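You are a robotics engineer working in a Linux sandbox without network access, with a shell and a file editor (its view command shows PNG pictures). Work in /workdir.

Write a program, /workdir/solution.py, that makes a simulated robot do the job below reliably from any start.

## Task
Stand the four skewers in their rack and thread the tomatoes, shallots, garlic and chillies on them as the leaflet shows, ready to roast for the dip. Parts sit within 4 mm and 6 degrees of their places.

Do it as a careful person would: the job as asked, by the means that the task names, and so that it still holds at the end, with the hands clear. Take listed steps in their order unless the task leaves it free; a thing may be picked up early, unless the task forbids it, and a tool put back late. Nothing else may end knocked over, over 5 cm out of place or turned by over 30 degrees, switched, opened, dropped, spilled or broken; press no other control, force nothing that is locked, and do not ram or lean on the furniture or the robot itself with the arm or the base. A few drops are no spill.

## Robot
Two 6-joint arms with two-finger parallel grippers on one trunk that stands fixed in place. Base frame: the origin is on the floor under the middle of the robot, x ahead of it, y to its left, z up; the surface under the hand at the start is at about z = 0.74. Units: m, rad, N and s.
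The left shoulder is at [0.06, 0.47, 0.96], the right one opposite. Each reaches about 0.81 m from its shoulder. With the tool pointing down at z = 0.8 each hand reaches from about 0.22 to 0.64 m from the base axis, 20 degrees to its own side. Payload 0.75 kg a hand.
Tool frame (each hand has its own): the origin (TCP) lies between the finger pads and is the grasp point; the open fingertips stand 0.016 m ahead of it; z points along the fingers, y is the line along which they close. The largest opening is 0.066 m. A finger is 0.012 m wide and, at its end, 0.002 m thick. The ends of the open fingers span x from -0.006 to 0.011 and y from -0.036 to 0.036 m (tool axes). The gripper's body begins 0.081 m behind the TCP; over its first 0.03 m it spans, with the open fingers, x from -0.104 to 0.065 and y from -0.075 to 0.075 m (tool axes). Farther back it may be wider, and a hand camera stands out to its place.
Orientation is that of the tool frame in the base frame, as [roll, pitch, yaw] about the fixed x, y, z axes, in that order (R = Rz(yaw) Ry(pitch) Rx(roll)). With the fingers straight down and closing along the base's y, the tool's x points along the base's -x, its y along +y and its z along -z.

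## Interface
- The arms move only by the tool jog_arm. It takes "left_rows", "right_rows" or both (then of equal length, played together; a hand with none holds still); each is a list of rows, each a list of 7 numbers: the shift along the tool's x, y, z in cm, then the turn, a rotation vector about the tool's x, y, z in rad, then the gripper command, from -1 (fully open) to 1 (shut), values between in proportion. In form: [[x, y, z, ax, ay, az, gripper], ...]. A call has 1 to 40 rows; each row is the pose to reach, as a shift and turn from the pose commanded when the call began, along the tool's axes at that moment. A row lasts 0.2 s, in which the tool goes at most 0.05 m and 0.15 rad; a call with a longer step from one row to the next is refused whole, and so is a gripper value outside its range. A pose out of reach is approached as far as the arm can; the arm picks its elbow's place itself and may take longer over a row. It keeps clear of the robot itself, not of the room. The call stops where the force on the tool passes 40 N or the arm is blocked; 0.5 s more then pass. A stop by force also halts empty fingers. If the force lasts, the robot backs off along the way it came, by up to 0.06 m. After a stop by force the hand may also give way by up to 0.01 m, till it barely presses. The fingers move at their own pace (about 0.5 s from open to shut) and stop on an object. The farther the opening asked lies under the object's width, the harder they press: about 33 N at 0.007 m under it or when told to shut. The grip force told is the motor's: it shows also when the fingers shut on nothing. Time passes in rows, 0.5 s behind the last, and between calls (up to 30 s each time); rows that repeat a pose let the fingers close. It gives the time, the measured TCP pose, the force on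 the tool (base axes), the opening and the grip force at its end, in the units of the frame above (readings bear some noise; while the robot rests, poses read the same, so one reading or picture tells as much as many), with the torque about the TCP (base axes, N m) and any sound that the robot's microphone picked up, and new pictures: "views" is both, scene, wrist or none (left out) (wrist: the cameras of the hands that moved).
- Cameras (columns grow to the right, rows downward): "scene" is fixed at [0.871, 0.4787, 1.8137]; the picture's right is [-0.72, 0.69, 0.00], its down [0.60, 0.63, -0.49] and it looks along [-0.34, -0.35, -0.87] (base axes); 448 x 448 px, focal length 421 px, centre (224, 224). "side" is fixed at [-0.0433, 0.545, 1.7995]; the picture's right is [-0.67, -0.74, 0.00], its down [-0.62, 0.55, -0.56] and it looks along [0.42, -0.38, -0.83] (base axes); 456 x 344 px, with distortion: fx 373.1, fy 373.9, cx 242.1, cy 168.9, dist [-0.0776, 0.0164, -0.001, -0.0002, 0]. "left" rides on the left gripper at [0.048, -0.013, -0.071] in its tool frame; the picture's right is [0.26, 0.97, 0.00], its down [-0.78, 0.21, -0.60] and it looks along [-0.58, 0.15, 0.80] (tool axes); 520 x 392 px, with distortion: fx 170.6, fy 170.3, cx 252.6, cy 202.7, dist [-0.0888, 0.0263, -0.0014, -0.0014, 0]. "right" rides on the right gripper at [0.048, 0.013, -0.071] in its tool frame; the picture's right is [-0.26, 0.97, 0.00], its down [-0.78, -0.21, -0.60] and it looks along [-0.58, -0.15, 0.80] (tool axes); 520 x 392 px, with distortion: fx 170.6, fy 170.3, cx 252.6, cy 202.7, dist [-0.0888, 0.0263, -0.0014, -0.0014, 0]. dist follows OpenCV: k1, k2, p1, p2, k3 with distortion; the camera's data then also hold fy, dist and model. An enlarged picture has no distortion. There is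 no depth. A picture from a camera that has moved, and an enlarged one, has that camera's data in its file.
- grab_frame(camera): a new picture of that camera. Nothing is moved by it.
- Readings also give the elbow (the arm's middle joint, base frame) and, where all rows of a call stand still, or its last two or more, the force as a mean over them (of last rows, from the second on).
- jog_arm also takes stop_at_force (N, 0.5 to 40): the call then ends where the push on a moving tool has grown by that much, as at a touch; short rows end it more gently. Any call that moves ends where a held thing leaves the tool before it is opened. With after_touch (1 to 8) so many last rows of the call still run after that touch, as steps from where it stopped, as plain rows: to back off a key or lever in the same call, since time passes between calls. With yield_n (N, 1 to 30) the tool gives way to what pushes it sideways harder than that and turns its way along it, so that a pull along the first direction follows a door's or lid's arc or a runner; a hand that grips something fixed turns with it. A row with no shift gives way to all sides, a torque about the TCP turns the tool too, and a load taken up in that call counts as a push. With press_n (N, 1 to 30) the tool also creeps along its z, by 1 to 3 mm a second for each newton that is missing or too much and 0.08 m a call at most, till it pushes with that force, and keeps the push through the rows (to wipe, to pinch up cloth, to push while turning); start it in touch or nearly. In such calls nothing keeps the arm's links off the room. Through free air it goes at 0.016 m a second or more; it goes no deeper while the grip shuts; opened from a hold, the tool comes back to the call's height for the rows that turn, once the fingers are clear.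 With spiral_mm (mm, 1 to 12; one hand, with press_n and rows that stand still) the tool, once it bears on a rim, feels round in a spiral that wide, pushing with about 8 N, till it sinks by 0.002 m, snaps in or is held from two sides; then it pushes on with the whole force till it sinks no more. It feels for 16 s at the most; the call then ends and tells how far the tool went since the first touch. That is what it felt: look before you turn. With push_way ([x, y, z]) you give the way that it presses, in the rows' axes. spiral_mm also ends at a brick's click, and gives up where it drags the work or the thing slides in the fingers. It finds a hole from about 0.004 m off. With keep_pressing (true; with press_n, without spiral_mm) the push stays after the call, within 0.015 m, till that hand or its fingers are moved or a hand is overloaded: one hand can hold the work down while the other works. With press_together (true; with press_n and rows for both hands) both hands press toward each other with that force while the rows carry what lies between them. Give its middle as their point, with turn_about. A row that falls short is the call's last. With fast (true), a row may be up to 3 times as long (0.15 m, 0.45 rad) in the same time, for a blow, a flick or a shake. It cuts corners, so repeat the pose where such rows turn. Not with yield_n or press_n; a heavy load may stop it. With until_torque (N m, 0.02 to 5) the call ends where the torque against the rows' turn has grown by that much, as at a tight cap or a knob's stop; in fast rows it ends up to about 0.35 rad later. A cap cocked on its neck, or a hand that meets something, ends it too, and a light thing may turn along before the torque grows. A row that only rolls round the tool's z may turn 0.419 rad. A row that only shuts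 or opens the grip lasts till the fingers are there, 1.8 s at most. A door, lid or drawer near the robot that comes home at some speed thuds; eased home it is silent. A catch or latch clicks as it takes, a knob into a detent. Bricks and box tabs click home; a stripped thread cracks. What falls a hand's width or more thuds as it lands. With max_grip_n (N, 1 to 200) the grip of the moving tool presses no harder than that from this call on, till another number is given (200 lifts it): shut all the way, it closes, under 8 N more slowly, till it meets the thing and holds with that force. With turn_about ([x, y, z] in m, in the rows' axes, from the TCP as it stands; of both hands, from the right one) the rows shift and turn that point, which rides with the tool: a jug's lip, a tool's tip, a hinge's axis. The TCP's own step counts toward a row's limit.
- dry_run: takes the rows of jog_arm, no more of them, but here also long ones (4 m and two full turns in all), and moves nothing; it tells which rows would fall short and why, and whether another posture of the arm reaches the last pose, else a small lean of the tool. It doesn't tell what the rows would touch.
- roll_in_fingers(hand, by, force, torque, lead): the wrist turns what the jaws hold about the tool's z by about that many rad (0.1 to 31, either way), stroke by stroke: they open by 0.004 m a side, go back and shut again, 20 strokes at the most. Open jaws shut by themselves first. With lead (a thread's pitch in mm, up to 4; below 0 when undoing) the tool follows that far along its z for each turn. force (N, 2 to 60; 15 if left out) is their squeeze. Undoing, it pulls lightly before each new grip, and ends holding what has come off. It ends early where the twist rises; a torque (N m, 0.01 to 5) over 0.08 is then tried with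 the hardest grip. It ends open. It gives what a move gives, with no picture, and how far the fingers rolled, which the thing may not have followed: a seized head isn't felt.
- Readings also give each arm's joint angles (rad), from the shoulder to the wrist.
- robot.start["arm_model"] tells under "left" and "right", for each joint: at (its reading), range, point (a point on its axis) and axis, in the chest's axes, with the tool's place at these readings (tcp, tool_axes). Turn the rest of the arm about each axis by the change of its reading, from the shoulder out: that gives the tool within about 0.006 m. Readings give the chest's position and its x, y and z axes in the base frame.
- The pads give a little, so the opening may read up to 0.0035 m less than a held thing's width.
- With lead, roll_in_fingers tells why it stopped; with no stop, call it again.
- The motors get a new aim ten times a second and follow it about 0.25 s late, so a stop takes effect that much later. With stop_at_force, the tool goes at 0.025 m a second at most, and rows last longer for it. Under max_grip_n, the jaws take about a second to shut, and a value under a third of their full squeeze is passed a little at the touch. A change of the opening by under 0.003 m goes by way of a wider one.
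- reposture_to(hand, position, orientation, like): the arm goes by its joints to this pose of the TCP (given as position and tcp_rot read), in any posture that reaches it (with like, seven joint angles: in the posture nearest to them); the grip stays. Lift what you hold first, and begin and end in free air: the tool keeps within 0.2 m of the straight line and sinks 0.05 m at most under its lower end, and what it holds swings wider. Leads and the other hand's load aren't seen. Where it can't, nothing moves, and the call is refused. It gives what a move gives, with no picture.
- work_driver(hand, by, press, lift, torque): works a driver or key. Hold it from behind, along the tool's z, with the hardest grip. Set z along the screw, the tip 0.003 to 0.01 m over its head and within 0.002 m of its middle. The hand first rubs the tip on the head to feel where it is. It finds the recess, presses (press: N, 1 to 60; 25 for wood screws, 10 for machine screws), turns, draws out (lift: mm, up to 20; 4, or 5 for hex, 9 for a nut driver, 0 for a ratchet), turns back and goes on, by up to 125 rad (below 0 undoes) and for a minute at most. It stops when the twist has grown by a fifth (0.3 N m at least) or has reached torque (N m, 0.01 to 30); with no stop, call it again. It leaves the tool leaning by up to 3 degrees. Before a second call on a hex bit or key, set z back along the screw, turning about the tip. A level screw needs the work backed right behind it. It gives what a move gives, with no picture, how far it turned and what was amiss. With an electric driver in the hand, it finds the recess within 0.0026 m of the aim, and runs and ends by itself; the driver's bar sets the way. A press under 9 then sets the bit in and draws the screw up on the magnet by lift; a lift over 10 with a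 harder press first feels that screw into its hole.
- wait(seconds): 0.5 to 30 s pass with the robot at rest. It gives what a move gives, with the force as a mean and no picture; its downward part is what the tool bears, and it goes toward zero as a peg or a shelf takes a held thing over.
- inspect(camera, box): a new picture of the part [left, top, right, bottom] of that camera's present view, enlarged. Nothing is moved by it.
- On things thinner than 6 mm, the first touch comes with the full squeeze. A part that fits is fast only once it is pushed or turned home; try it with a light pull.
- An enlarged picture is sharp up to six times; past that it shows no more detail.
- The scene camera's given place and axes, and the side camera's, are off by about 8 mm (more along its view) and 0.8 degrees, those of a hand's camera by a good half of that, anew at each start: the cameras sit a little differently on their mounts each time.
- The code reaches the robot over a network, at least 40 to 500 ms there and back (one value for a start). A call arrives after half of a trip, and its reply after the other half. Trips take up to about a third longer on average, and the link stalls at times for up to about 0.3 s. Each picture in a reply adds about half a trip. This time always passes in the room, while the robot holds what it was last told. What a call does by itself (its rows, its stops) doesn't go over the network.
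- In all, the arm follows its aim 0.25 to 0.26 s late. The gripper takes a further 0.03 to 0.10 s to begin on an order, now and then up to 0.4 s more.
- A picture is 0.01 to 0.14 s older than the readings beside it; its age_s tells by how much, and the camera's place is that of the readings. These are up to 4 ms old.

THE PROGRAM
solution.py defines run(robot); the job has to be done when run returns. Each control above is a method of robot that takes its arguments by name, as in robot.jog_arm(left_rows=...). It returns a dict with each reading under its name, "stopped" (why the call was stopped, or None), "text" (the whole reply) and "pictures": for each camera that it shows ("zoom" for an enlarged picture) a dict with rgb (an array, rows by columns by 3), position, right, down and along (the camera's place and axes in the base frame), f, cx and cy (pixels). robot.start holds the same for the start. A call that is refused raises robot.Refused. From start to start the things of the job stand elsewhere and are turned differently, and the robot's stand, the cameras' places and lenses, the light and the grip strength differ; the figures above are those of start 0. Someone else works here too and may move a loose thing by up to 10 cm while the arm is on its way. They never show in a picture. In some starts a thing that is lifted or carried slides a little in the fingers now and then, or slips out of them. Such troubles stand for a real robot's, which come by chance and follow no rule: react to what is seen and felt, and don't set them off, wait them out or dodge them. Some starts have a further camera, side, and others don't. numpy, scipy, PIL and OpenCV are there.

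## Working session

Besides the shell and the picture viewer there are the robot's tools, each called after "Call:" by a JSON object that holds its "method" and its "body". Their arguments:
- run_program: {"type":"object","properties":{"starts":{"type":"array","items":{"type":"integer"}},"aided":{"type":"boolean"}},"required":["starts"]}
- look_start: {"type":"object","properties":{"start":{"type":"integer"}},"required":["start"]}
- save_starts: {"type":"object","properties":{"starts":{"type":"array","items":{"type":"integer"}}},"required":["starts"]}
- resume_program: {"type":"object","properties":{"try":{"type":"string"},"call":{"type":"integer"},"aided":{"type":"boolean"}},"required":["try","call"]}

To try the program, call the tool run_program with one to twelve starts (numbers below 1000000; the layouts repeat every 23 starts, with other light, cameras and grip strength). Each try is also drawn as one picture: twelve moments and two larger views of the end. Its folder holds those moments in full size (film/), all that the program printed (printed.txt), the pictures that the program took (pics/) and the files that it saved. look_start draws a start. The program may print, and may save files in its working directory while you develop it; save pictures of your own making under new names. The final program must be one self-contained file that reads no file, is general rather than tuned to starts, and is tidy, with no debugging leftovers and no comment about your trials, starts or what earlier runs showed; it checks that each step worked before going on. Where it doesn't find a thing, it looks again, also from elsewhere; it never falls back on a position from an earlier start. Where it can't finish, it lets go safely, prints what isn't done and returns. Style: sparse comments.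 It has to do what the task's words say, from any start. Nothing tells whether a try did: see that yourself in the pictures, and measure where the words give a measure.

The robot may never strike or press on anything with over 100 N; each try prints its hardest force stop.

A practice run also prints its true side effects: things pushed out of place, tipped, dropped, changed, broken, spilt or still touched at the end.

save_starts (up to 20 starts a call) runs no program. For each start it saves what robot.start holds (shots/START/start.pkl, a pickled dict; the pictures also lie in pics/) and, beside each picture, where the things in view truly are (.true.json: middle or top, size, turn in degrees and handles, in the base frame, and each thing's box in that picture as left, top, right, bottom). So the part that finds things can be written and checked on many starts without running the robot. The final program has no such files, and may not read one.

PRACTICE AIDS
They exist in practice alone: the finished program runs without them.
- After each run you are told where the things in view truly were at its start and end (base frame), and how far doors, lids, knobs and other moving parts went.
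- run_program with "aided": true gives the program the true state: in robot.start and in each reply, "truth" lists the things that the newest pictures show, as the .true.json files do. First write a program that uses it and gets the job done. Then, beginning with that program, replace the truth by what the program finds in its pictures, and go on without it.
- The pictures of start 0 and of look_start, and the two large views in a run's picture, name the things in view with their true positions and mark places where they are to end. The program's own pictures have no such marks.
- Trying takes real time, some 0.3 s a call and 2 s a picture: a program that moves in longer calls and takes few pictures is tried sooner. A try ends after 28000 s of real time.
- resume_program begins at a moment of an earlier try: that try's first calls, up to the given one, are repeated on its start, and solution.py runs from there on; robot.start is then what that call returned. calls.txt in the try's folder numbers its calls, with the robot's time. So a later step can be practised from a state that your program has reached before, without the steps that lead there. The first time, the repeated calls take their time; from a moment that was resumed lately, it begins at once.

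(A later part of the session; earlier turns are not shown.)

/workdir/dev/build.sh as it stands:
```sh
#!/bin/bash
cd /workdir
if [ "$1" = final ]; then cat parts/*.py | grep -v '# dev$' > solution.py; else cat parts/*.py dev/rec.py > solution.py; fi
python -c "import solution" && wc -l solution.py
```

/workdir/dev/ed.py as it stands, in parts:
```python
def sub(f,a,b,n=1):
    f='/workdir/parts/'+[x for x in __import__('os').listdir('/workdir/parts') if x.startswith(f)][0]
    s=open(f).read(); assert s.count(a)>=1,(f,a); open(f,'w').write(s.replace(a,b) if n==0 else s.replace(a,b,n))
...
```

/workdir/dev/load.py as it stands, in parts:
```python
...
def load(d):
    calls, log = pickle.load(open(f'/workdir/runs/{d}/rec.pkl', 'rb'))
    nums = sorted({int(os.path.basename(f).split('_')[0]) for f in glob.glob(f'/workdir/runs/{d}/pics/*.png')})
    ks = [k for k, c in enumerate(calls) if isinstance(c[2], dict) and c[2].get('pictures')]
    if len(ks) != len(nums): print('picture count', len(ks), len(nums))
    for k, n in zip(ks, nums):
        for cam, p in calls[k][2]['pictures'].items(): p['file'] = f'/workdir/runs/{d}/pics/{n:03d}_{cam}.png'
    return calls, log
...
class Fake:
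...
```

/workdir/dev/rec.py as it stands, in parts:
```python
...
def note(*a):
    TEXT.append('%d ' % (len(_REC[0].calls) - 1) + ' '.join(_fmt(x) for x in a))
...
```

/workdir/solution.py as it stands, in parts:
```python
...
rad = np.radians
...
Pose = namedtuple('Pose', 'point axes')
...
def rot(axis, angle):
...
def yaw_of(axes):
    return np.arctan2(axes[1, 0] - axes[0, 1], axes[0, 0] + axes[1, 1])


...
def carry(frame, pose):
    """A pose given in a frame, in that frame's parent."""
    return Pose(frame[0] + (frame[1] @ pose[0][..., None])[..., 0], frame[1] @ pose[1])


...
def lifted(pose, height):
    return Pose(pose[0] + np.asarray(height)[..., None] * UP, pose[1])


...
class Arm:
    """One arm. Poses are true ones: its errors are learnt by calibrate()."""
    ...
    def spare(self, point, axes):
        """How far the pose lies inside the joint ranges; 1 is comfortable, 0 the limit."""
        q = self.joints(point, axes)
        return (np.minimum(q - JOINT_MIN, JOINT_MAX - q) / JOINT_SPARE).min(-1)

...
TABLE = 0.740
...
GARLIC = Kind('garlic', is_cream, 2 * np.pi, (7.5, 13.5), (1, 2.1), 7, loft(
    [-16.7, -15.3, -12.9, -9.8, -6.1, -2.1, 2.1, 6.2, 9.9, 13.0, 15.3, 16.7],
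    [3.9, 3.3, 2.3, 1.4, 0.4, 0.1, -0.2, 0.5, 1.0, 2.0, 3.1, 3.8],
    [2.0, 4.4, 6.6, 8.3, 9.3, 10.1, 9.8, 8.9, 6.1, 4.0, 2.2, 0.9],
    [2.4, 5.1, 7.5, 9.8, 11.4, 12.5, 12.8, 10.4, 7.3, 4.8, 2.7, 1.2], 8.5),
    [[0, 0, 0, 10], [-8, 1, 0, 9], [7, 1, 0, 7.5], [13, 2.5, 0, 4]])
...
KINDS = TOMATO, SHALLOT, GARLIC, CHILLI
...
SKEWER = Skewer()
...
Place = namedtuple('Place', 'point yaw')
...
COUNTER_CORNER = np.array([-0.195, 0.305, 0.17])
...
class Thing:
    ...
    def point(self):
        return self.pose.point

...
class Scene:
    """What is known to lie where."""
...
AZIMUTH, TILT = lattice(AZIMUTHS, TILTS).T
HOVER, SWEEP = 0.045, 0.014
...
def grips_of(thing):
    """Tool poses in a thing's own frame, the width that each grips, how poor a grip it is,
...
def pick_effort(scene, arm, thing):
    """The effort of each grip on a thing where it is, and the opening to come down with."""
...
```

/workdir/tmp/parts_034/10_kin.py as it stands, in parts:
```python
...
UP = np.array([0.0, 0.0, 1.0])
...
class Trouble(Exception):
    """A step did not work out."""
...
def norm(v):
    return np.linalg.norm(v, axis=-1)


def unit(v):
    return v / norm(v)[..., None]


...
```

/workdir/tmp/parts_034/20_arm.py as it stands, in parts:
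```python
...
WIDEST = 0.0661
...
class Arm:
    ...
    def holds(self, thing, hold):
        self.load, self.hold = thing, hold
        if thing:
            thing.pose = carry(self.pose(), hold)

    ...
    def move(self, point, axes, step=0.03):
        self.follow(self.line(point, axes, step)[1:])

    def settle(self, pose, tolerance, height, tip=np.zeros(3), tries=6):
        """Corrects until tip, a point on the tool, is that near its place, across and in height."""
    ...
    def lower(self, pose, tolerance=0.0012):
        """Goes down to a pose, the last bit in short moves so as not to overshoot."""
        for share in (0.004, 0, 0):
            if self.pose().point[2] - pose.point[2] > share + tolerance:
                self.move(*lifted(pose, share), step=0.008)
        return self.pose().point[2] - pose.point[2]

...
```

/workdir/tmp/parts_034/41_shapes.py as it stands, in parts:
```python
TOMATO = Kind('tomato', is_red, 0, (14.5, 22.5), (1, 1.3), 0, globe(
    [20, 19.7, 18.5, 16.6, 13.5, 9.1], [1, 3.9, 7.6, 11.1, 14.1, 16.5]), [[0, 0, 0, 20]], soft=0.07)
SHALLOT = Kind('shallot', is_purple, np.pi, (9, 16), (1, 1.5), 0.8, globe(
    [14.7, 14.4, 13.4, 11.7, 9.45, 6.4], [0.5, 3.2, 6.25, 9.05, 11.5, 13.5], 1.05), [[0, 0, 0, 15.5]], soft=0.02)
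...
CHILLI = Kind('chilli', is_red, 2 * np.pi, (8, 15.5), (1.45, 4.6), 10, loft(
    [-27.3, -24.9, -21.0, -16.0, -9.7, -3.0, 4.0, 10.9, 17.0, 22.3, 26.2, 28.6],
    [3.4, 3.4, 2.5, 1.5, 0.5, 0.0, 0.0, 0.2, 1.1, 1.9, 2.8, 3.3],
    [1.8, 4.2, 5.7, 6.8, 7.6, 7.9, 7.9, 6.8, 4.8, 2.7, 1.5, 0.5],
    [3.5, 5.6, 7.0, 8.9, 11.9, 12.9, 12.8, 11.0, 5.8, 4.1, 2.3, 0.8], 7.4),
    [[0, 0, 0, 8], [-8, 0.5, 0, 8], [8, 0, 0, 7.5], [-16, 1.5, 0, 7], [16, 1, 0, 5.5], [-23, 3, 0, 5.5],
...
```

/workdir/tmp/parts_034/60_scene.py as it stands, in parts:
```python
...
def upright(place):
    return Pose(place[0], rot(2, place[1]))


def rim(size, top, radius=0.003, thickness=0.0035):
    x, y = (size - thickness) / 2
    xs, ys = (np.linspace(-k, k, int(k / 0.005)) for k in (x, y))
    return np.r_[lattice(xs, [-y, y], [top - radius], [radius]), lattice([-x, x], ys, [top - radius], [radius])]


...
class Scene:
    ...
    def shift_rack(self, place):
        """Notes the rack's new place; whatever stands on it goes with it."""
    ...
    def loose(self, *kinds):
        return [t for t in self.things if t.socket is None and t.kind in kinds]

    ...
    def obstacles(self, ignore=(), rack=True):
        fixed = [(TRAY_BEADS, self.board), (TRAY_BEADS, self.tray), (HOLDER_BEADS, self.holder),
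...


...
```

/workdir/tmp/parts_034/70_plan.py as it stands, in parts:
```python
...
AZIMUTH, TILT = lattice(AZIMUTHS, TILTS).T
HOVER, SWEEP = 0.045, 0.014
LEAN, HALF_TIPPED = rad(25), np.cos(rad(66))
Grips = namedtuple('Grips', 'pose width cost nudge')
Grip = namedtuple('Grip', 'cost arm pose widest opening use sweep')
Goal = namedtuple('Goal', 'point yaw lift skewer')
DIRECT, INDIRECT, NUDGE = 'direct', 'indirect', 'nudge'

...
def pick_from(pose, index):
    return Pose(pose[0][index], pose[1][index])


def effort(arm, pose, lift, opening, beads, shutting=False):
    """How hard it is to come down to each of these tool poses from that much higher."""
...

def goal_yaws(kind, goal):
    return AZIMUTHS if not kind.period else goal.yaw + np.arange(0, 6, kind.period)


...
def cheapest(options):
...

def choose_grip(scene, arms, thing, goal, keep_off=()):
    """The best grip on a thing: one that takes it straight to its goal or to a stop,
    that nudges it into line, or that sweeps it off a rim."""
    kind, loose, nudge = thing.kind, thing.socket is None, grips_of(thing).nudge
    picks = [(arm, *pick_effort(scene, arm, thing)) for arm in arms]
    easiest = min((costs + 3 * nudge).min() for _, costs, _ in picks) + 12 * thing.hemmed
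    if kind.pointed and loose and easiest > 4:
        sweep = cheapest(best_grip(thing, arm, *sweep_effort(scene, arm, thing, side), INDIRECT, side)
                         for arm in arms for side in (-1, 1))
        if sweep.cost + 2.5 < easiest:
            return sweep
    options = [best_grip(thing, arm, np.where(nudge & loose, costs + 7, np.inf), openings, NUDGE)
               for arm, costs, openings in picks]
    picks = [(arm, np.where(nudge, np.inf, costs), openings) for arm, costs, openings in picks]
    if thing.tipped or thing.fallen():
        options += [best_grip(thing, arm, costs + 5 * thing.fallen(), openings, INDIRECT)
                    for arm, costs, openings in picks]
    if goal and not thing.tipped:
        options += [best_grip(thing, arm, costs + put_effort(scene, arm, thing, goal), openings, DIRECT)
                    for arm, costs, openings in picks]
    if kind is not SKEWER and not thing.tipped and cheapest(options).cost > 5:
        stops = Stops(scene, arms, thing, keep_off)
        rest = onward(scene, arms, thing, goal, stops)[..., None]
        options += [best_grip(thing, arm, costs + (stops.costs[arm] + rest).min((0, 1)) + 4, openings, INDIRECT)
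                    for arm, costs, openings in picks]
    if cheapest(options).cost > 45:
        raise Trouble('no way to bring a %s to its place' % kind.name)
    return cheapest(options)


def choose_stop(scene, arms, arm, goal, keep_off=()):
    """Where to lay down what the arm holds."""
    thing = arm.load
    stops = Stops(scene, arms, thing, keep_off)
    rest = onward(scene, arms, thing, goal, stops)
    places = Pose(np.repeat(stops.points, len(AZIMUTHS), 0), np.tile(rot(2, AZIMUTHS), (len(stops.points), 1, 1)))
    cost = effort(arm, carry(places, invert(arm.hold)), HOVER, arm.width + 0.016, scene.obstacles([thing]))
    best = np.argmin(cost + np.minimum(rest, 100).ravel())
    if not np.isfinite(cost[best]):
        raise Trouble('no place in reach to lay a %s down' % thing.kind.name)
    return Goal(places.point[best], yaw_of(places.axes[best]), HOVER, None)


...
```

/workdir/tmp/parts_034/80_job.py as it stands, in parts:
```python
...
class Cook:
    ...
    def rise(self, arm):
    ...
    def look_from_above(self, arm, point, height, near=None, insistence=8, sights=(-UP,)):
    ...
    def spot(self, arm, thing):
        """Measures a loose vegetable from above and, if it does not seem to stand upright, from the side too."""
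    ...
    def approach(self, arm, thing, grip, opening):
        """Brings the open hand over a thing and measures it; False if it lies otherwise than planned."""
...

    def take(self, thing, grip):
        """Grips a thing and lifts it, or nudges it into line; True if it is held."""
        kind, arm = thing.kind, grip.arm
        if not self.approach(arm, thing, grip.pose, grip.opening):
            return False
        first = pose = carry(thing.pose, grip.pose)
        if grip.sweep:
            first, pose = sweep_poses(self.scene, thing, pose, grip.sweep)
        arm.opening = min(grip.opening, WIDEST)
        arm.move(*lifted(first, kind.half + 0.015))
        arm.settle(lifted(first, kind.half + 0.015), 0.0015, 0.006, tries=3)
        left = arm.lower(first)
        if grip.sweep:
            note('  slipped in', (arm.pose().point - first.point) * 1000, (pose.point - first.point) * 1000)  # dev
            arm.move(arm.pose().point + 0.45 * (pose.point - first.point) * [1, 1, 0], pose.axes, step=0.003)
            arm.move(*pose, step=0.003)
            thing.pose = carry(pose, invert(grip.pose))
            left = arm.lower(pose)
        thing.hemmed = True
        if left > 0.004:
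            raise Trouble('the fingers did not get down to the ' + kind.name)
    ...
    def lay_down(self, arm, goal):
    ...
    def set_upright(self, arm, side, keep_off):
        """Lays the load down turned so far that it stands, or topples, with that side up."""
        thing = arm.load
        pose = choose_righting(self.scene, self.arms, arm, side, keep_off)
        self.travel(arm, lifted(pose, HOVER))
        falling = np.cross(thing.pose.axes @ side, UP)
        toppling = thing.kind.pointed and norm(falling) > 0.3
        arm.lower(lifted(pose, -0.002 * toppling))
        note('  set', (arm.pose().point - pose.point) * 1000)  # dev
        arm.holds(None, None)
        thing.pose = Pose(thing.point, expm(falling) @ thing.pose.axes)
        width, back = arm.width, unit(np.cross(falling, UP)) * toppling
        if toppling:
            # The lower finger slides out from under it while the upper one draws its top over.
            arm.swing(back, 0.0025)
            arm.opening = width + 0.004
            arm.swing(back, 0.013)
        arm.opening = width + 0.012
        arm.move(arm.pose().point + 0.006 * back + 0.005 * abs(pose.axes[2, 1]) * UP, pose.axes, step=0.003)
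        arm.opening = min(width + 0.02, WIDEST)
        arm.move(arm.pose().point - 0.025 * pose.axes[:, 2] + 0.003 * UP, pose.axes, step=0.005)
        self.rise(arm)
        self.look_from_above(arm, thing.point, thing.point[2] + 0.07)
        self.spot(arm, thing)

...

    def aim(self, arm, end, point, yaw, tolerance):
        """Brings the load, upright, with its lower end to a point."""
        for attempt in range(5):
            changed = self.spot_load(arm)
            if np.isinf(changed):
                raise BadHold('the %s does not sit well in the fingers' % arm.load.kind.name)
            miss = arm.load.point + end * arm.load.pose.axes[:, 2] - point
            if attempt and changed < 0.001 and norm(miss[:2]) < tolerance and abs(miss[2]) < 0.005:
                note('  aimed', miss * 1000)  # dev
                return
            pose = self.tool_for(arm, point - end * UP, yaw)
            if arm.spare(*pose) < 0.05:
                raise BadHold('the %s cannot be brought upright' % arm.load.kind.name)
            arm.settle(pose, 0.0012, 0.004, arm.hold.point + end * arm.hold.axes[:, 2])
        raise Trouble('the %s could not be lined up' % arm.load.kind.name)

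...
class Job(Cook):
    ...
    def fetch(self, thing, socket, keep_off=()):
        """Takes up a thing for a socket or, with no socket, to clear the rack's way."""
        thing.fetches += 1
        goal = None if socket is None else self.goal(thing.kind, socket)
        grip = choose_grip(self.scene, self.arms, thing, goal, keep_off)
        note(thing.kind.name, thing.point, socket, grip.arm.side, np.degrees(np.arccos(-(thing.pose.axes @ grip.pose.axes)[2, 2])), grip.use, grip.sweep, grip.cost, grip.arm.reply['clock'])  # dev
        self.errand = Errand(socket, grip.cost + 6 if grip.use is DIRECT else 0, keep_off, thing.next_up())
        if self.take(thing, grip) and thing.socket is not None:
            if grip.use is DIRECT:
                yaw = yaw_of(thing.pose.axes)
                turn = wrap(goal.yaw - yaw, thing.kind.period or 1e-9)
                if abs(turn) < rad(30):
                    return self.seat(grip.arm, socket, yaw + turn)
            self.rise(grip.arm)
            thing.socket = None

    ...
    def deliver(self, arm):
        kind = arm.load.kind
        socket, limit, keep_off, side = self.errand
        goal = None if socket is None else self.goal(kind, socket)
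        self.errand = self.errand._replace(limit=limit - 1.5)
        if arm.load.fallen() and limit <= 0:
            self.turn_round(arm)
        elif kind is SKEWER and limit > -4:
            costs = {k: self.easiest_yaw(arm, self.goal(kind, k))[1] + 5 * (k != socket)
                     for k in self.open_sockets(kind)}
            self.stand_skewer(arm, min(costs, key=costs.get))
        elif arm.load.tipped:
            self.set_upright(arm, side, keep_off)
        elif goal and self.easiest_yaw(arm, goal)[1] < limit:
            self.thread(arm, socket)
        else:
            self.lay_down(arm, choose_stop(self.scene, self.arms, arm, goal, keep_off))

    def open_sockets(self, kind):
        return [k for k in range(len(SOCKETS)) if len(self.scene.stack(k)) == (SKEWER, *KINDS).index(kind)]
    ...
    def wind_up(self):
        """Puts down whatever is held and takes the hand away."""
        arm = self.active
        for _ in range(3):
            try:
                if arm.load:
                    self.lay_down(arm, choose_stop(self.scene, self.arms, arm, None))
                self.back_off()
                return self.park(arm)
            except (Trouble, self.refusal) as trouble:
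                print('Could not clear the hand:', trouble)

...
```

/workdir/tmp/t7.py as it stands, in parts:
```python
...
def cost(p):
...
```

View /workdir/tmp/a.png

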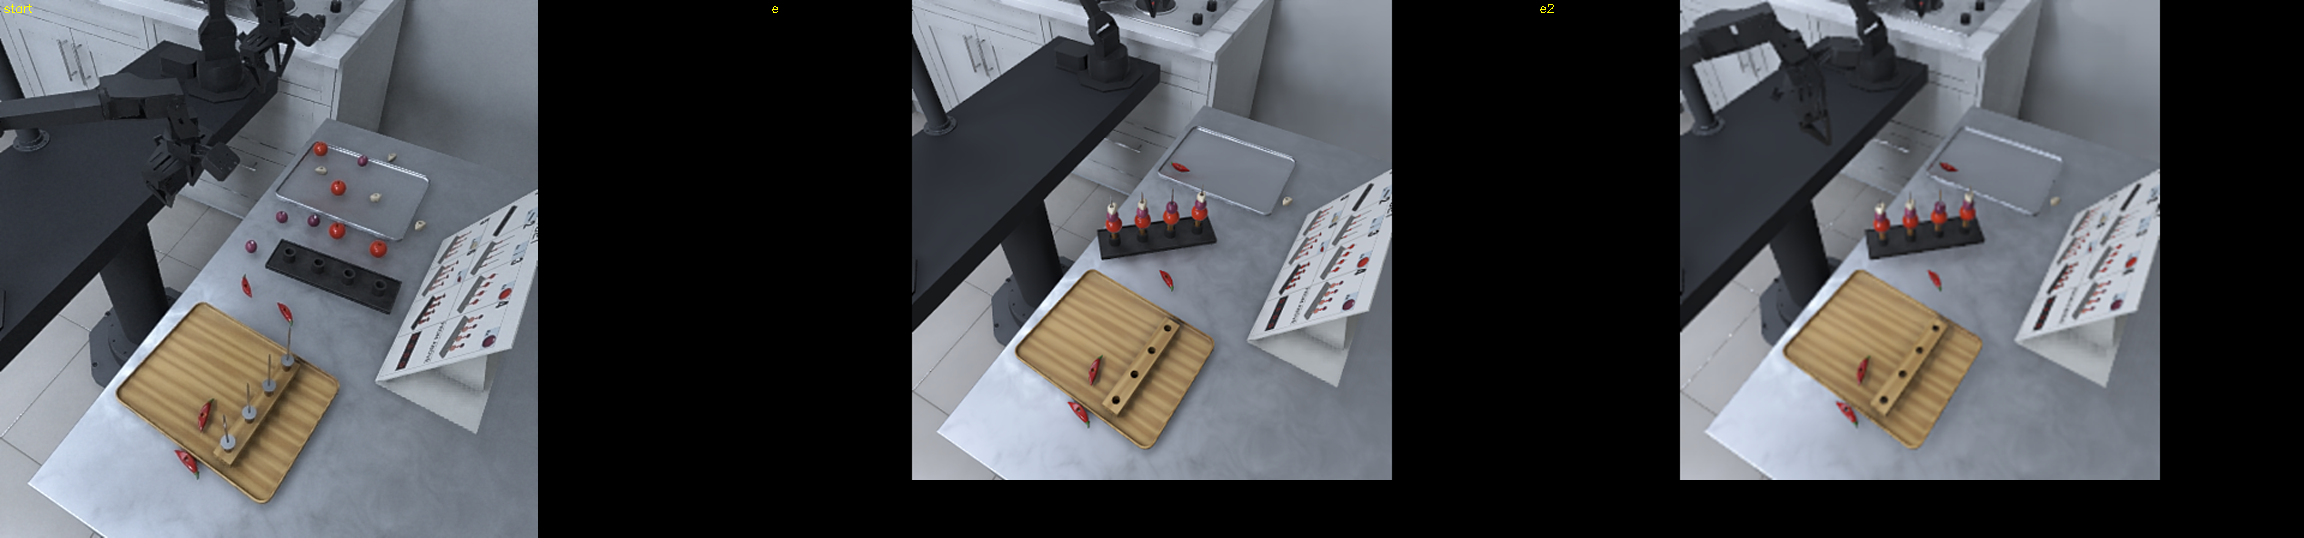

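```bash
cd /workdir && dev/build.sh >/dev/null && cat > tmp/t65.py <<'E'
import sys; sys.path.insert(0,'/workdir/dev')
from survey import *
def build(d):
    calls,log=load(d); rb=Fake(calls); A=[Arm(rb,h) for h in('left','right')]
    cal=[l for l in log if l[0]=='cal'][0]
    for a,e in zip(A,cal[1]): a.errors=e
    r=pickle.load(open('/workdir/tmp/t52.pkl','rb'))[d]
    sc=Scene.__new__(Scene); sc.tray,sc.board,sc.leaflet,sc.front=Place(r[0],r[1]),Place(r[2],r[3]),Place(r[4],r[5]),r[6]
    sc.counter=Place(sc.tray.point+COUNTER_CORNER,0.0); sc.rack=Place(*cal[3])
    byname={k.name:k for k in (SKEWER,*KINDS)}
    sc.things=[Thing(byname[n],*p) for n,p in cal[2]]
    sk=np.array([t.point for t in sc.things if t.kind is SKEWER]); v=sk[sk[:,1].argmax()]-sk[sk[:,1].argmin()]
    sc.holder=Place(np.r_[sk.mean(0)[:2],TABLE],np.arctan2(v[1],v[0]))
    return A,sc
if __name__=='__main__':
    A,sc=build('019_start10')
    print(A[0].errors.round(4))
    g=[t for t in sc.things if t.kind is GARLIC and t.point[0]>0.7][0]
    print(g.point,np.degrees(yaw_of(g.pose.axes)))
    for dx in (0,0.008,0.016):
      for yaw in range(-180,180,20):
        g.pose=Pose(np.array([0.735+dx,0.282,0.748]),rot(2,rad(yaw)))
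        c,o=pick_effort(sc,A[0],g); gr=grips_of(g)
        pose=carry(g.pose,gr.pose); sp=np.minimum(A[0].spare(*pose),A[0].spare(*lifted(pose,HOVER)))
        ok=np.isfinite(gr.cost)
        k=np.where(gr.nudge,np.inf,c).argmin(); n=np.where(gr.nudge,c,np.inf).argmin()
        print(dx,yaw,'direct %.1f az %d tilt %d'%(c[k],np.degrees(AZIMUTH[k]),np.degrees(TILT[k])),'nudge %.1f az %d tilt %d'%(c[n],np.degrees(AZIMUTH[n]),np.degrees(TILT[n])),'spare %.2f all %.2f'%(sp[ok].max(),sp.max()))
E
python tmp/t65.py; cp tmp/final_034.py solution.py
```

```text
[-0.035   0.0013 -0.0102  0.0915 -0.0275  0.0404 -0.003  -0.0005 -0.0044 -0.0039 -0.0001  0.0025 -0.0005  0.0094 -0.0069]
[0.7402 0.2793 0.7474] -116.59808973717665
0 -180 direct 3.4 az 170 tilt 35 nudge 6.2 az 160 tilt 35 spare 1.61 all 1.61
0 -160 direct 7.2 az 170 tilt 42 nudge 7.0 az 160 tilt 42 spare 1.61 all 1.61
0 -140 direct inf az 0 tilt -12 nudge 9.6 az 130 tilt 35 spare 1.61 all 1.61
0 -120 direct inf az 0 tilt -12 nudge 11.7 az 130 tilt 42 spare 1.50 all 1.61
0 -100 direct inf az 0 tilt -12 nudge inf az 0 tilt -12 spare -0.05 all 1.61
0 -80 direct inf az 0 tilt -12 nudge 20.7 az 50 tilt 35 spare 1.53 all 1.61
0 -60 direct inf az 0 tilt -12 nudge 9.6 az 50 tilt 35 spare 1.53 all 1.61
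0 -40 direct 13.1 az 0 tilt 42 nudge 6.4 az 20 tilt 35 spare 1.61 all 1.61
0 -20 direct 3.4 az 0 tilt 35 nudge 7.0 az 20 tilt 42 spare 1.61 all 1.61
0 0 direct 3.4 az 350 tilt 35 nudge 6.2 az 340 tilt 35 spare 1.61 all 1.61
0 20 direct 7.2 az 350 tilt 42 nudge 7.0 az 340 tilt 42 spare 1.61 all 1.61
0 40 direct inf az 0 tilt -12 nudge 9.6 az 310 tilt 35 spare 1.61 all 1.61
0 60 direct inf az 0 tilt -12 nudge 11.7 az 310 tilt 42 spare 1.50 all 1.61
0 80 direct inf az 0 tilt -12 nudge inf az 0 tilt -12 spare -0.05 all 1.61
0 100 direct inf az 0 tilt -12 nudge 20.7 az 230 tilt 35 spare 1.53 all 1.61
0 120 direct inf az 0 tilt -12 nudge 9.6 az 230 tilt 35 spare 1.53 all 1.61
0 140 direct 13.1 az 180 tilt 42 nudge 6.4 az 200 tilt 35 spare 1.61 all 1.61
0 160 direct 3.4 az 180 tilt 35 nudge 7.0 az 200 tilt 42 spare 1.61 all 1.61
0.008 -180 direct 3.5 az 180 tilt 42 nudge 7.2 az 160 tilt 42 spare 1.61 all 1.61
0.008 -160 direct 7.8 az 170 tilt 50 nudge 6.3 az 160 tilt 42 spare 1.61 all 1.61
0.008 -140 direct inf az 0 tilt -12 nudge 10.2 az 140 tilt 42 spare 1.60 all 1.61
0.008 -120 direct inf az 0 tilt -12 nudge 13.8 az 130 tilt 50 spare 1.03 all 1.61
0.008 -100 direct inf az 0 tilt -12 nudge inf az 0 tilt -12 spare -1.34 all 1.61
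0.008 -80 direct inf az 0 tilt -12 nudge 11.9 az 50 tilt 42 spare 1.61 all 1.61
0.008 -60 direct inf az 0 tilt -12 nudge 10.3 az 29 tilt 42 spare 1.61 all 1.61
0.008 -40 direct 5.3 az 10 tilt 42 nudge 7.2 az 20 tilt 42 spare 1.61 all 1.61
0.008 -20 direct 4.3 az 0 tilt 42 nudge 6.3 az 20 tilt 42 spare 1.61 all 1.61
0.008 0 direct 3.5 az 0 tilt 42 nudge 7.2 az 340 tilt 42 spare 1.61 all 1.61
0.008 20 direct 7.8 az 350 tilt 50 nudge 6.3 az 340 tilt 42 spare 1.61 all 1.61
0.008 40 direct inf az 0 tilt -12 nudge 10.2 az 320 tilt 42 spare 1.60 all 1.61
0.008 60 direct inf az 0 tilt -12 nudge 13.8 az 310 tilt 50 spare 1.03 all 1.61
0.008 80 direct inf az 0 tilt -12 nudge inf az 0 tilt -12 spare -1.34 all 1.61
0.008 100 direct inf az 0 tilt -12 nudge 11.9 az 230 tilt 42 spare 1.61 all 1.61
0.008 120 direct inf az 0 tilt -12 nudge 10.3 az 210 tilt 42 spare 1.61 all 1.61
0.008 140 direct 5.3 az 190 tilt 42 nudge 7.2 az 200 tilt 42 spare 1.61 all 1.61
0.008 160 direct 4.3 az 180 tilt 42 nudge 6.3 az 200 tilt 42 spare 1.61 all 1.61
0.016 -180 direct 4.3 az 170 tilt 42 nudge 6.5 az 160 tilt 42 spare 1.45 all 1.45
0.016 -160 direct inf az 0 tilt -12 nudge 8.8 az 150 tilt 42 spare 1.45 all 1.45
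0.016 -140 direct inf az 0 tilt -12 nudge 10.3 az 130 tilt 42 spare 1.44 all 1.45
0.016 -120 direct inf az 0 tilt -12 nudge inf az 0 tilt -12 spare 0.04 all 1.45
0.016 -100 direct inf az 0 tilt -12 nudge inf az 0 tilt -12 spare -3.07 all 1.45
0.016 -80 direct inf az 0 tilt -12 nudge 14.3 az 50 tilt 50 spare 1.45 all 1.45
0.016 -60 direct inf az 0 tilt -12 nudge 10.3 az 50 tilt 42 spare 1.45 all 1.45
0.016 -40 direct 7.8 az 10 tilt 50 nudge 6.7 az 20 tilt 42 spare 1.45 all 1.45
0.016 -20 direct 3.7 az 0 tilt 42 nudge 9.9 az 20 tilt 50 spare 1.45 all 1.45
0.016 0 direct 4.3 az 350 tilt 42 nudge 6.5 az 340 tilt 42 spare 1.45 all 1.45
0.016 20 direct inf az 0 tilt -12 nudge 8.8 az 330 tilt 42 spare 1.45 all 1.45
0.016 40 direct inf az 0 tilt -12 nudge 10.3 az 310 tilt 42 spare 1.44 all 1.45
0.016 60 direct inf az 0 tilt -12 nudge inf az 0 tilt -12 spare 0.04 all 1.45
0.016 80 direct inf az 0 tilt -12 nudge inf az 0 tilt -12 spare -3.07 all 1.45
0.016 100 direct inf az 0 tilt -12 nudge 14.3 az 230 tilt 50 spare 1.45 all 1.45
0.016 120 direct inf az 0 tilt -12 nudge 10.3 az 230 tilt 42 spare 1.45 all 1.45
0.016 140 direct 7.8 az 190 tilt 50 nudge 6.7 az 200 tilt 42 spare 1.45 all 1.45
0.016 160 direct 3.7 az 180 tilt 42 nudge 9.9 az 200 tilt 50 spare 1.45 all 1.45
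```

```bash
cd /workdir && cat parts/41_shapes.py; cat dev/load.py | head -30; cat > tmp/t66.py <<'E'
import sys; sys.path.insert(0,'/workdir/tmp')
from t65 import *
from multiprocessing import Pool
def one(d):
    A,sc=build(d); out=[]
    for g in sc.loose(GARLIC,CHILLI):
        if min(norm((g.point-a.base)[:2]) for a in A)<0.55: continue
        p=g.pose; r=[]
        for yaw in range(0,180,15):
            g.pose=Pose(p.point,rot(2,rad(yaw)))
            r.append(min(pick_effort(sc,a,g)[0].min() for a in A))
        g.pose=p; r=np.array(r)
        out.append('%s %s %s dist %.3f inf %d >20 %d >12 %d'%(d,g.kind.name,p.point[:2].round(3),min(norm((g.point-a.base)[:2]) for a in A),np.isinf(r).sum(),(r>20).sum(),(r>12).sum()))
    return out
if __name__=='__main__':
    R=pickle.load(open('/workdir/tmp/t52.pkl','rb')); print(list(R))
    for o in Pool(2).map(one,[d for d in R if R[d]]):
        for l in o: print(l)
E
time python tmp/t66.py
```

```text
TOMATO = Kind('tomato', is_red, 0, (14.5, 22.5), (1, 1.3), 0, globe(
    [20, 19.7, 18.5, 16.6, 13.5, 9.1], [1, 3.9, 7.6, 11.1, 14.1, 16.5]), [[0, 0, 0, 20]], soft=0.07)
SHALLOT = Kind('shallot', is_purple, np.pi, (9, 16), (1, 1.5), 0.8, globe(
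    [14.7, 14.4, 13.4, 11.7, 9.45, 6.4], [0.5, 3.2, 6.25, 9.05, 11.5, 13.5], 1.05), [[0, 0, 0, 15.5]], soft=0.02)
GARLIC = Kind('garlic', is_cream, 2 * np.pi, (7.5, 13.5), (1, 2.1), 7, loft(
    [-16.7, -15.3, -12.9, -9.8, -6.1, -2.1, 2.1, 6.2, 9.9, 13.0, 15.3, 16.7],
    [3.9, 3.3, 2.3, 1.4, 0.4, 0.1, -0.2, 0.5, 1.0, 2.0, 3.1, 3.8],
    [2.0, 4.4, 6.6, 8.3, 9.3, 10.1, 9.8, 8.9, 6.1, 4.0, 2.2, 0.9],
    [2.4, 5.1, 7.5, 9.8, 11.4, 12.5, 12.8, 10.4, 7.3, 4.8, 2.7, 1.2], 8.5),
    [[0, 0, 0, 10], [-8, 1, 0, 9], [7, 1, 0, 7.5], [13, 2.5, 0, 4]])
CHILLI = Kind('chilli', is_red, 2 * np.pi, (8, 15.5), (1.45, 4.6), 10, loft(
    [-27.3, -24.9, -21.0, -16.0, -9.7, -3.0, 4.0, 10.9, 17.0, 22.3, 26.2, 28.6],
    [3.4, 3.4, 2.5, 1.5, 0.5, 0.0, 0.0, 0.2, 1.1, 1.9, 2.8, 3.3],
    [1.8, 4.2, 5.7, 6.8, 7.6, 7.9, 7.9, 6.8, 4.8, 2.7, 1.5, 0.5],
    [3.5, 5.6, 7.0, 8.9, 11.9, 12.9, 12.8, 11.0, 5.8, 4.1, 2.3, 0.8], 7.4),
    [[0, 0, 0, 8], [-8, 0.5, 0, 8], [8, 0, 0, 7.5], [-16, 1.5, 0, 7], [16, 1, 0, 5.5], [-23, 3, 0, 5.5],
     [24, 2.5, 0, 4], [-29, 5, 0, 4], [-34, 8, 0, 3]], loft([-26, -35.6], [3.8, 9], [4, 1.6], [4.6, 1.7], 8))
KINDS = TOMATO, SHALLOT, GARLIC, CHILLI
import pickle, cv2, numpy as np, glob, os
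np.set_printoptions(precision=4, suppress=True, linewidth=200)
def load(d):
    calls, log = pickle.load(open(f'/workdir/runs/{d}/rec.pkl', 'rb'))
    nums = sorted({int(os.path.basename(f).split('_')[0]) for f in glob.glob(f'/workdir/runs/{d}/pics/*.png')})
    ks = [k for k, c in enumerate(calls) if isinstance(c[2], dict) and c[2].get('pictures')]
    if len(ks) != len(nums): print('picture count', len(ks), len(nums))
    for k, n in zip(ks, nums):
        for cam, p in calls[k][2]['pictures'].items(): p['file'] = f'/workdir/runs/{d}/pics/{n:03d}_{cam}.png'
    return calls, log
def picture(calls, k, cam=None):
    ps = calls[k][2]['pictures']; cam = cam or list(ps)[0]
    p = dict(ps[cam]); p['rgb'] = cv2.imread(p['file'])[..., ::-1].copy(); return p
def lib(*names):
    g={}
    for f in sorted(glob.glob('/workdir/parts/*.py')):
        if not names or os.path.basename(f)[:2] in names: exec(compile(open(f).read(),f,'exec'),g)
    return g
class Fake:
    def __init__(s,calls):
        s.start=dict(calls[0][2]); s.start['pictures']={c:picture(calls,0,c) for c in ('left','right')}
def view_of(G,arms,calls,k,side):
    a=arms[side]
    j=k
    while side+'_grip_width' not in calls[j][2]: j-=1
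    a.read(calls[j][2]); return G['View'](a,picture(calls,k))
['019_start6', '019_start8', '019_start13', '022_start37', '019_start2', '019_start3', '019_start7', '019_start9', '019_start10', '019_start11', '019_start12', '019_start15', '019_start16', '022_start17', '022_start18', '022_start19', '022_start23', '022_start24', '022_start27', '022_start28']
019_start8 garlic [0.593 0.08 ] dist 0.660 inf 0 >20 0 >12 0
019_start13 chilli [ 0.624 -0.306] dist 0.587 inf 0 >20 0 >12 0
019_start13 garlic [0.624 0.199] dist 0.626 inf 0 >20 0 >12 10
019_start13 garlic [ 0.626 -0.051] dist 0.704 inf 1 >20 4 >12 4
019_start2 chilli [ 0.508 -0.109] dist 0.576 inf 0 >20 0 >12 0
019_start3 chilli [ 0.59  -0.308] dist 0.554 inf 0 >20 0 >12 0
019_start3 garlic [0.668 0.451] dist 0.608 inf 0 >20 0 >12 0
019_start3 garlic [0.697 0.205] dist 0.690 inf 0 >20 0 >12 0
019_start7 chilli [0.683 0.113] dist 0.718 inf 3 >20 12 >12 12
019_start7 garlic [0.729 0.49 ] dist 0.669 inf 0 >20 0 >12 0
019_start7 chilli [ 0.644 -0.172] dist 0.656 inf 0 >20 12 >12 12
019_start7 garlic [0.766 0.61 ] dist 0.720 inf 2 >20 2 >12 4
019_start9 chilli [ 0.634 -0.066] dist 0.702 inf 1 >20 4 >12 7
019_start9 garlic [0.667 0.216] dist 0.658 inf 0 >20 0 >12 0
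019_start10 chilli [ 0.566 -0.097] dist 0.629 inf 0 >20 0 >12 0
019_start10 chilli [ 0.464 -0.082] dist 0.560 inf 0 >20 0 >12 0
019_start10 garlic [0.614 0.318] dist 0.575 inf 0 >20 0 >12 0
019_start10 garlic [0.74  0.279] dist 0.706 inf 1 >20 2 >12 4
019_start11 chilli [ 0.566 -0.253] dist 0.551 inf 0 >20 0 >12 0
019_start11 chilli [ 0.579 -0.009] dist 0.694 inf 0 >20 0 >12 0
019_start11 garlic [0.65  0.365] dist 0.599 inf 0 >20 0 >12 0
019_start12 chilli [0.623 0.033] dist 0.713 inf 2 >20 12 >12 12
019_start12 garlic [0.681 0.197] dist 0.678 inf 0 >20 1 >12 1
019_start15 chilli [ 0.676 -0.16 ] dist 0.690 inf 0 >20 3 >12 5
019_start15 garlic [ 0.591 -0.013] dist 0.701 inf 0 >20 0 >12 0
022_start17 chilli [ 0.579 -0.207] dist 0.582 inf 0 >20 0 >12 0
022_start17 chilli [ 0.452 -0.076] dist 0.556 inf 0 >20 0 >12 0
022_start17 garlic [0.651 0.316] dist 0.611 inf 0 >20 0 >12 0
022_start17 garlic [0.537 0.129] dist 0.586 inf 0 >20 0 >12 0
022_start18 chilli [ 0.671 -0.366] dist 0.620 inf 0 >20 0 >12 0
022_start18 garlic [0.628 0.298] dist 0.593 inf 0 >20 0 >12 0
022_start18 garlic [0.653 0.377] dist 0.600 inf 0 >20 0 >12 0
022_start18 garlic [0.648 0.15 ] dist 0.670 inf 0 >20 0 >12 0
022_start19 chilli [ 0.604 -0.103] dist 0.657 inf 0 >20 0 >12 0
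022_start19 garlic [0.721 0.22 ] dist 0.706 inf 2 >20 2 >12 2
022_start19 garlic [0.36  0.006] dist 0.553 inf 0 >20 0 >12 0
022_start23 chilli [ 0.665 -0.123] dist 0.698 inf 1 >20 10 >12 12
022_start23 chilli [ 0.687 -0.455] dist 0.627 inf 0 >20 0 >12 0
022_start23 chilli [ 0.581 -0.23 ] dist 0.574 inf 0 >20 1 >12 4
022_start23 garlic [0.676 0.402] dist 0.620 inf 0 >20 0 >12 0
022_start23 garlic [0.668 0.266] dist 0.641 inf 0 >20 0 >12 0
022_start24 chilli [0.639 0.06 ] dist 0.710 inf 2 >20 4 >12 6
022_start27 garlic [0.662 0.129] dist 0.692 inf 1 >20 1 >12 1
real	0m22.874s
user	0m43.075s
sys	0m1.798s
```

```bash
cd /workdir && cat dev/ed.py; cat dev/rec.py | head -70; cat dev/lg.sh
```

```text
def sub(f,a,b,n=1):
    f='/workdir/parts/'+[x for x in __import__('os').listdir('/workdir/parts') if x.startswith(f)][0]
    s=open(f).read(); assert s.count(a)>=1,(f,a); open(f,'w').write(s.replace(a,b) if n==0 else s.replace(a,b,n))
def swap(f,start,end,b):
    f='/workdir/parts/'+[x for x in __import__('os').listdir('/workdir/parts') if x.startswith(f)][0]
    s=open(f).read(); i=s.index(start); j=s.index(end,i+1) if end else len(s); open(f,'w').write(s[:i]+b+s[j:])


# ---- dev only ----
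import pickle as _pk, traceback as _tb
LOG = []
TEXT = []
def _fmt(x):
    if isinstance(x, (float, np.floating)): return '%.3g' % x if abs(x) < 1 else '%.1f' % x
    if isinstance(x, np.ndarray): return '[' + ' '.join(_fmt(float(v)) if np.abs(x).max() < 1 else '%.1f' % v for v in x.ravel()) + ']'
    return str(x)
def note(*a):
    TEXT.append('%d ' % (len(_REC[0].calls) - 1) + ' '.join(_fmt(x) for x in a))
def trace(tag, result, before):
    note('    ~' + tag, '%.2f/%d' % (result.score, result.count), '(%s) x%.3f' % (' '.join('%.1f' % v for v in result.scores[:2]), result.size), np.round((result.point - before[0]) * 1000, 1) + 0.0, np.round(np.degrees(logm(result.axes @ before[1].T)), 1) + 0.0)
    LOG.append((tag, len(_REC[0].calls) - 1, tuple(result), tuple(before)))
def audit(thing):
    truth = next((c[2]['truth'] for c in _REC[0].calls[::-1] if isinstance(c[2], dict) and c[2].get('truth')), [])
    c = thing.point + (0.081 * thing.pose.axes[:, 2] if thing.kind is SKEWER else 0)
    ts = [t for t in truth if thing.kind.name in t['name'] and 'rack' not in t['name'] and norm(np.array(t['centre']) - c) < 0.03]
    if ts:
        t = min(ts, key=lambda t: norm(np.array(t['centre']) - c))
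        TEXT[-1] += ' | vs true %s yaw %.0f tilt %.0f/%d' % (np.round((c - t['centre']) * 1000).astype(int), np.degrees(wrap(yaw_of(thing.pose.axes) - rad(t['yaw']), thing.kind.period or 1e-9)), np.degrees(np.arccos(min(thing.pose.axes[2, 2], 1))), t['tilt'])
def _strip(r):
    if not isinstance(r, dict): return r
    o = dict(r)
    if o.get('pictures'): o['pictures'] = {k: {a: b for a, b in v.items() if a != 'rgb'} for k, v in o['pictures'].items()}
    return o
def _by():
    import sys
    f = sys._getframe(2); n = []
    while f and len(n) < 7: n.append(f.f_code.co_name); f = f.f_back
    return n
class _Rec:
    def __init__(s, robot):
        s._r = robot; s.start = robot.start; s.Refused = robot.Refused; s.calls = [('start', {}, _strip(robot.start))]
    def __getattr__(s, name):
        f = getattr(s._r, name)
        def g(**kw):
            try: r = f(**kw)
            except s.Refused as e:
                s.calls.append((name, kw, 'refused: %s' % e)); raise
            s.calls.append((name, dict(kw, _by=_by()), _strip(r))); return r
        return g
def _plain(x):
    if isinstance(x, (tuple, list)): return [_plain(v) for v in x]
    return x
_run = run
_REC = [None]
def run(robot):
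    rec = _REC[0] = _Rec(robot)
    try: _run(rec)
    except Exception:
        TEXT.append(_tb.format_exc()); print(_tb.format_exc()[-300:])
    finally:
        if not getattr(robot, 'replay', None) is True:
            _pk.dump((rec.calls, _plain(LOG)), open('rec.pkl', 'wb')); open('log.txt', 'w').write('\n'.join(TEXT) + '\n')
#!/bin/sh
# lg.sh RUN FROM TO
awk -v a=$2 -v b=$3 '$1>=a && $1<=b' runs/$1/log.txt | sed 's/  */ /g; s/0\.0\b/0/g' | cut -c1-${4:-150}
```

```bash
cd /workdir && python - <<'E'
import sys; sys.path.insert(0,'dev')
from ed import *
sub('70',"HOVER, SWEEP = 0.045, 0.014\n","HOVER, SWEEP, POKE_LENGTH = 0.045, 0.014, 0.03\n")
sub('70',"DIRECT, INDIRECT, NUDGE = 'direct', 'indirect', 'nudge'","DIRECT, INDIRECT, NUDGE, POKE = 'direct', 'indirect', 'nudge', 'poke'")
sub('70','''def goal_yaws(kind, goal):''','''def poke_end(thing, pose, side):
    return Pose(pose.point + POKE_LENGTH * side * thing.pose.axes[:, 1], pose.axes)


def best_poke(scene, arm, thing, end, side):
    """The best push of the shut fingers past one end of a pointed thing, which swings it round."""
    grips, opening = grips_of(thing), 0.002
    poses = Pose(grips.pose.point + [0.62 * end * thing.kind.reach, -0.72 * POKE_LENGTH * side, 0], grips.pose.axes)
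    first = carry(thing.pose, poses)
    costs = np.maximum(effort(arm, first, HOVER, opening, scene.obstacles()),
                       effort(arm, poke_end(thing, first, side), HOVER, opening, scene.obstacles([thing])))
    crosswise = unit(thing.point - arm.base) @ rot(2, end * side * rad(50)) @ thing.pose.axes[:, 1]
    costs += 22 + 5 * crosswise ** 2 + 2 * (TILT / rad(40)) ** 2
    return Grip(costs.min(), arm, pick_from(poses, costs.argmin()), opening, opening, POKE, side)


def goal_yaws(kind, goal):''')
sub('70','''    """The best grip on a thing: one that takes it straight to its goal or to a stop,
    that nudges it into line, or that sweeps it off a rim."""''','''    """The best grip on a thing: one that takes it straight to its goal or to a stop,
    that nudges it into line, that sweeps it off a rim or, failing those, that pokes it round."""''')
sub('70','''    if cheapest(options).cost > 45:
''','''    if kind.pointed and loose and not thing.tipped and cheapest(options).cost > 25:
        options += [best_poke(scene, arm, thing, end, side) for arm in arms for end in (-1, 1) for side in (-1, 1)]
    if cheapest(options).cost > 45:
''')
sub('70','''    """Where to lay down what the arm holds."""''','''    """Where to lay down what the arm holds; None if the hand would not clear the table with it upright."""''')
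sub('70','''    best = np.argmin(cost + np.minimum(rest, 100).ravel())
    if not np.isfinite(cost[best]):
        raise Trouble('no place in reach to lay a %s down' % thing.kind.name)
''','''    if cost.min() > 12:
        return None
    best = np.argmin(np.where(cost > 12, np.inf, cost) + np.minimum(rest, 100).ravel())
''')
sub('80','''        arm.opening = min(grip.opening, WIDEST)
        arm.move(*lifted(first, kind.half + 0.015))
        arm.settle(lifted(first, kind.half + 0.015), 0.0015, 0.006, tries=3)
        left = arm.lower(first)
''','''        left = self.come_down(grip, first, kind.half + 0.015)
''')
sub('80','''    def take(self, thing, grip):''','''    def come_down(self, grip, pose, height):
        """Lines the fingers up that high over a pose and lowers them; returns how far they stay above it."""
        arm = grip.arm
        arm.opening = min(grip.opening, WIDEST)
        arm.move(*lifted(pose, height))
        arm.settle(lifted(pose, height), 0.0015, 0.006, tries=3)
        return arm.lower(pose)

    def poke(self, thing, grip):
        arm = grip.arm
        if self.approach(arm, thing, grip.pose, grip.opening):
            first = carry(thing.pose, grip.pose)
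            self.come_down(grip, first, thing.kind.half + 0.015)
            arm.move(*poke_end(thing, first, grip.sweep), step=0.003)
            note('  poked', (arm.pose().point - poke_end(thing, first, grip.sweep).point) * 1000)  # dev
            self.rise(arm)
            self.look_from_above(arm, thing.point, thing.point[2] + 0.07)
            self.spot(arm, thing)

    def take(self, thing, grip):''')
sub('80','''        if self.take(thing, grip) and thing.socket is not None:
''','''        if grip.use is POKE:
            self.poke(thing, grip)
        elif self.take(thing, grip) and thing.socket is not None:
''')
sub('80','''        toppling = thing.kind.pointed and norm(falling) > 0.3
''','''        toppling = thing.kind.pointed and abs(falling @ thing.pose.axes[:, 0]) > 0.3
''')
sub('80','''    def aim(self, arm, end, point, yaw, tolerance):''','''    def put_aside(self, arm, goal=None, keep_off=()):
        stop = choose_stop(self.scene, self.arms, arm, goal, keep_off)
        if stop:
            self.lay_down(arm, stop)
        elif arm.load.kind is SKEWER:
            raise Trouble('no place in reach to put a skewer down')
        else:
            self.set_upright(arm, UP, keep_off)

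    def aim(self, arm, end, point, yaw, tolerance):''')
sub('80','''            self.lay_down(arm, choose_stop(self.scene, self.arms, arm, goal, keep_off))

    def open''','''            self.put_aside(arm, goal, keep_off)

    def open''')
sub('80','''                    self.lay_down(arm, choose_stop(self.scene, self.arms, arm, None))''','''                    self.put_aside(arm)''')
E
dev/build.sh && cat > tmp/t67.py <<'E'
import sys; sys.path.insert(0,'/workdir/tmp')
from t65 import *
import time
for d,kind,x in (('019_start10',GARLIC,0.7),('022_start24',CHILLI,0.63),('019_start7',GARLIC,0.76)):
    A,sc=build(d)
    g=[t for t in sc.things if t.kind is kind and t.point[0]>x][0]
    sc.things=[t for t in sc.things if t.kind not in (TOMATO,SHALLOT)]
    if d!='019_start10': sc.shift_rack(Place(np.array([0.45,-0.1,0.74]),1.0))
    p=g.point
    for dx in (0,0.015,0.03):
      for yaw in (40,50,60,70,80,90,100,110,120):
        g.pose=Pose(p+[dx,0,0],rot(2,rad(yaw))); t0=time.time()
        try:
            gr=choose_grip(sc,A,g,None); w=g.pose.axes@gr.pose.axes
            if gr.use is POKE: print(d,dx,yaw,gr.use,gr.arm.side,'%.1f'%gr.cost,'tilt %.0f az %.0f'%(np.degrees(np.arccos(-w[2,2])),np.degrees(np.arctan2(w[1,2],w[0,2]))),gr.sweep,(gr.pose.point*1000).round(),'%.1fs'%(time.time()-t0))
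        except Trouble as e: print(d,dx,yaw,e)
E
python tmp/t67.py
```

```text
2533 solution.py
019_start10 0 70 poke left 42.0 tilt 42 az -20 -1 [11. 26. 12.] 0.7s
019_start10 0 80 poke left 43.9 tilt 50 az -20 1 [-10. -16.  11.] 0.7s
019_start10 0.015 60 poke left 29.5 tilt 50 az -10 -1 [ 9. 27. 11.] 0.7s
019_start10 0.015 70 poke left 29.0 tilt 50 az -10 -1 [10. 27. 11.] 0.7s
019_start10 0.015 80 poke left 30.9 tilt 50 az -10 -1 [11. 28. 11.] 0.7s
019_start10 0.015 90 poke left 30.5 tilt 50 az -20 -1 [-9. 27. 11.] 0.7s
019_start10 0.03 40 no way to bring a garlic to its place
019_start10 0.03 50 no way to bring a garlic to its place
019_start10 0.03 60 no way to bring a garlic to its place
019_start10 0.03 70 no way to bring a garlic to its place
019_start10 0.03 80 no way to bring a garlic to its place
019_start10 0.03 90 no way to bring a garlic to its place
019_start10 0.03 100 no way to bring a garlic to its place
019_start10 0.03 110 no way to bring a garlic to its place
019_start10 0.03 120 no way to bring a garlic to its place
022_start24 0 50 poke left 26.5 tilt 42 az -30 -1 [17. 26. 13.] 0.8s
022_start24 0 60 poke left 26.9 tilt 42 az -30 -1 [-18.  26.  13.] 0.8s
022_start24 0.015 50 poke left 28.4 tilt 50 az -30 -1 [17. 28. 12.] 0.8s
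022_start24 0.015 60 poke left 28.1 tilt 50 az -30 -1 [-18.  28.  12.] 0.8s
022_start24 0.015 70 poke left 29.0 tilt 50 az -20 -1 [18. 28. 12.] 0.8s
022_start24 0.03 40 no way to bring a chilli to its place
022_start24 0.03 50 no way to bring a chilli to its place
022_start24 0.03 60 no way to bring a chilli to its place
022_start24 0.03 70 no way to bring a chilli to its place
022_start24 0.03 80 poke left 31.9 tilt 50 az -30 -1 [20. 27. 12.] 0.8s
019_start7 0 90 poke left 27.4 tilt 50 az 20 -1 [ 9. 27. 11.] 0.7s
019_start7 0 100 poke left 27.9 tilt 50 az -0 -1 [12. 27. 11.] 0.8s
019_start7 0 110 poke left 28.6 tilt 50 az 10 -1 [-10.  27.  11.] 0.7s
019_start7 0.015 80 no way to bring a garlic to its place
019_start7 0.015 90 no way to bring a garlic to its place
019_start7 0.015 100 no way to bring a garlic to its place
019_start7 0.015 110 no way to bring a garlic to its place
019_start7 0.015 120 no way to bring a garlic to its place
019_start7 0.03 40 no way to bring a garlic to its place
019_start7 0.03 50 no way to bring a garlic to its place
019_start7 0.03 60 no way to bring a garlic to its place
019_start7 0.03 70 no way to bring a garlic to its place
019_start7 0.03 80 no way to bring a garlic to its place
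019_start7 0.03 90 no way to bring a garlic to its place
019_start7 0.03 100 no way to bring a garlic to its place
019_start7 0.03 110 no way to bring a garlic to its place
019_start7 0.03 120 no way to bring a garlic to its place
```

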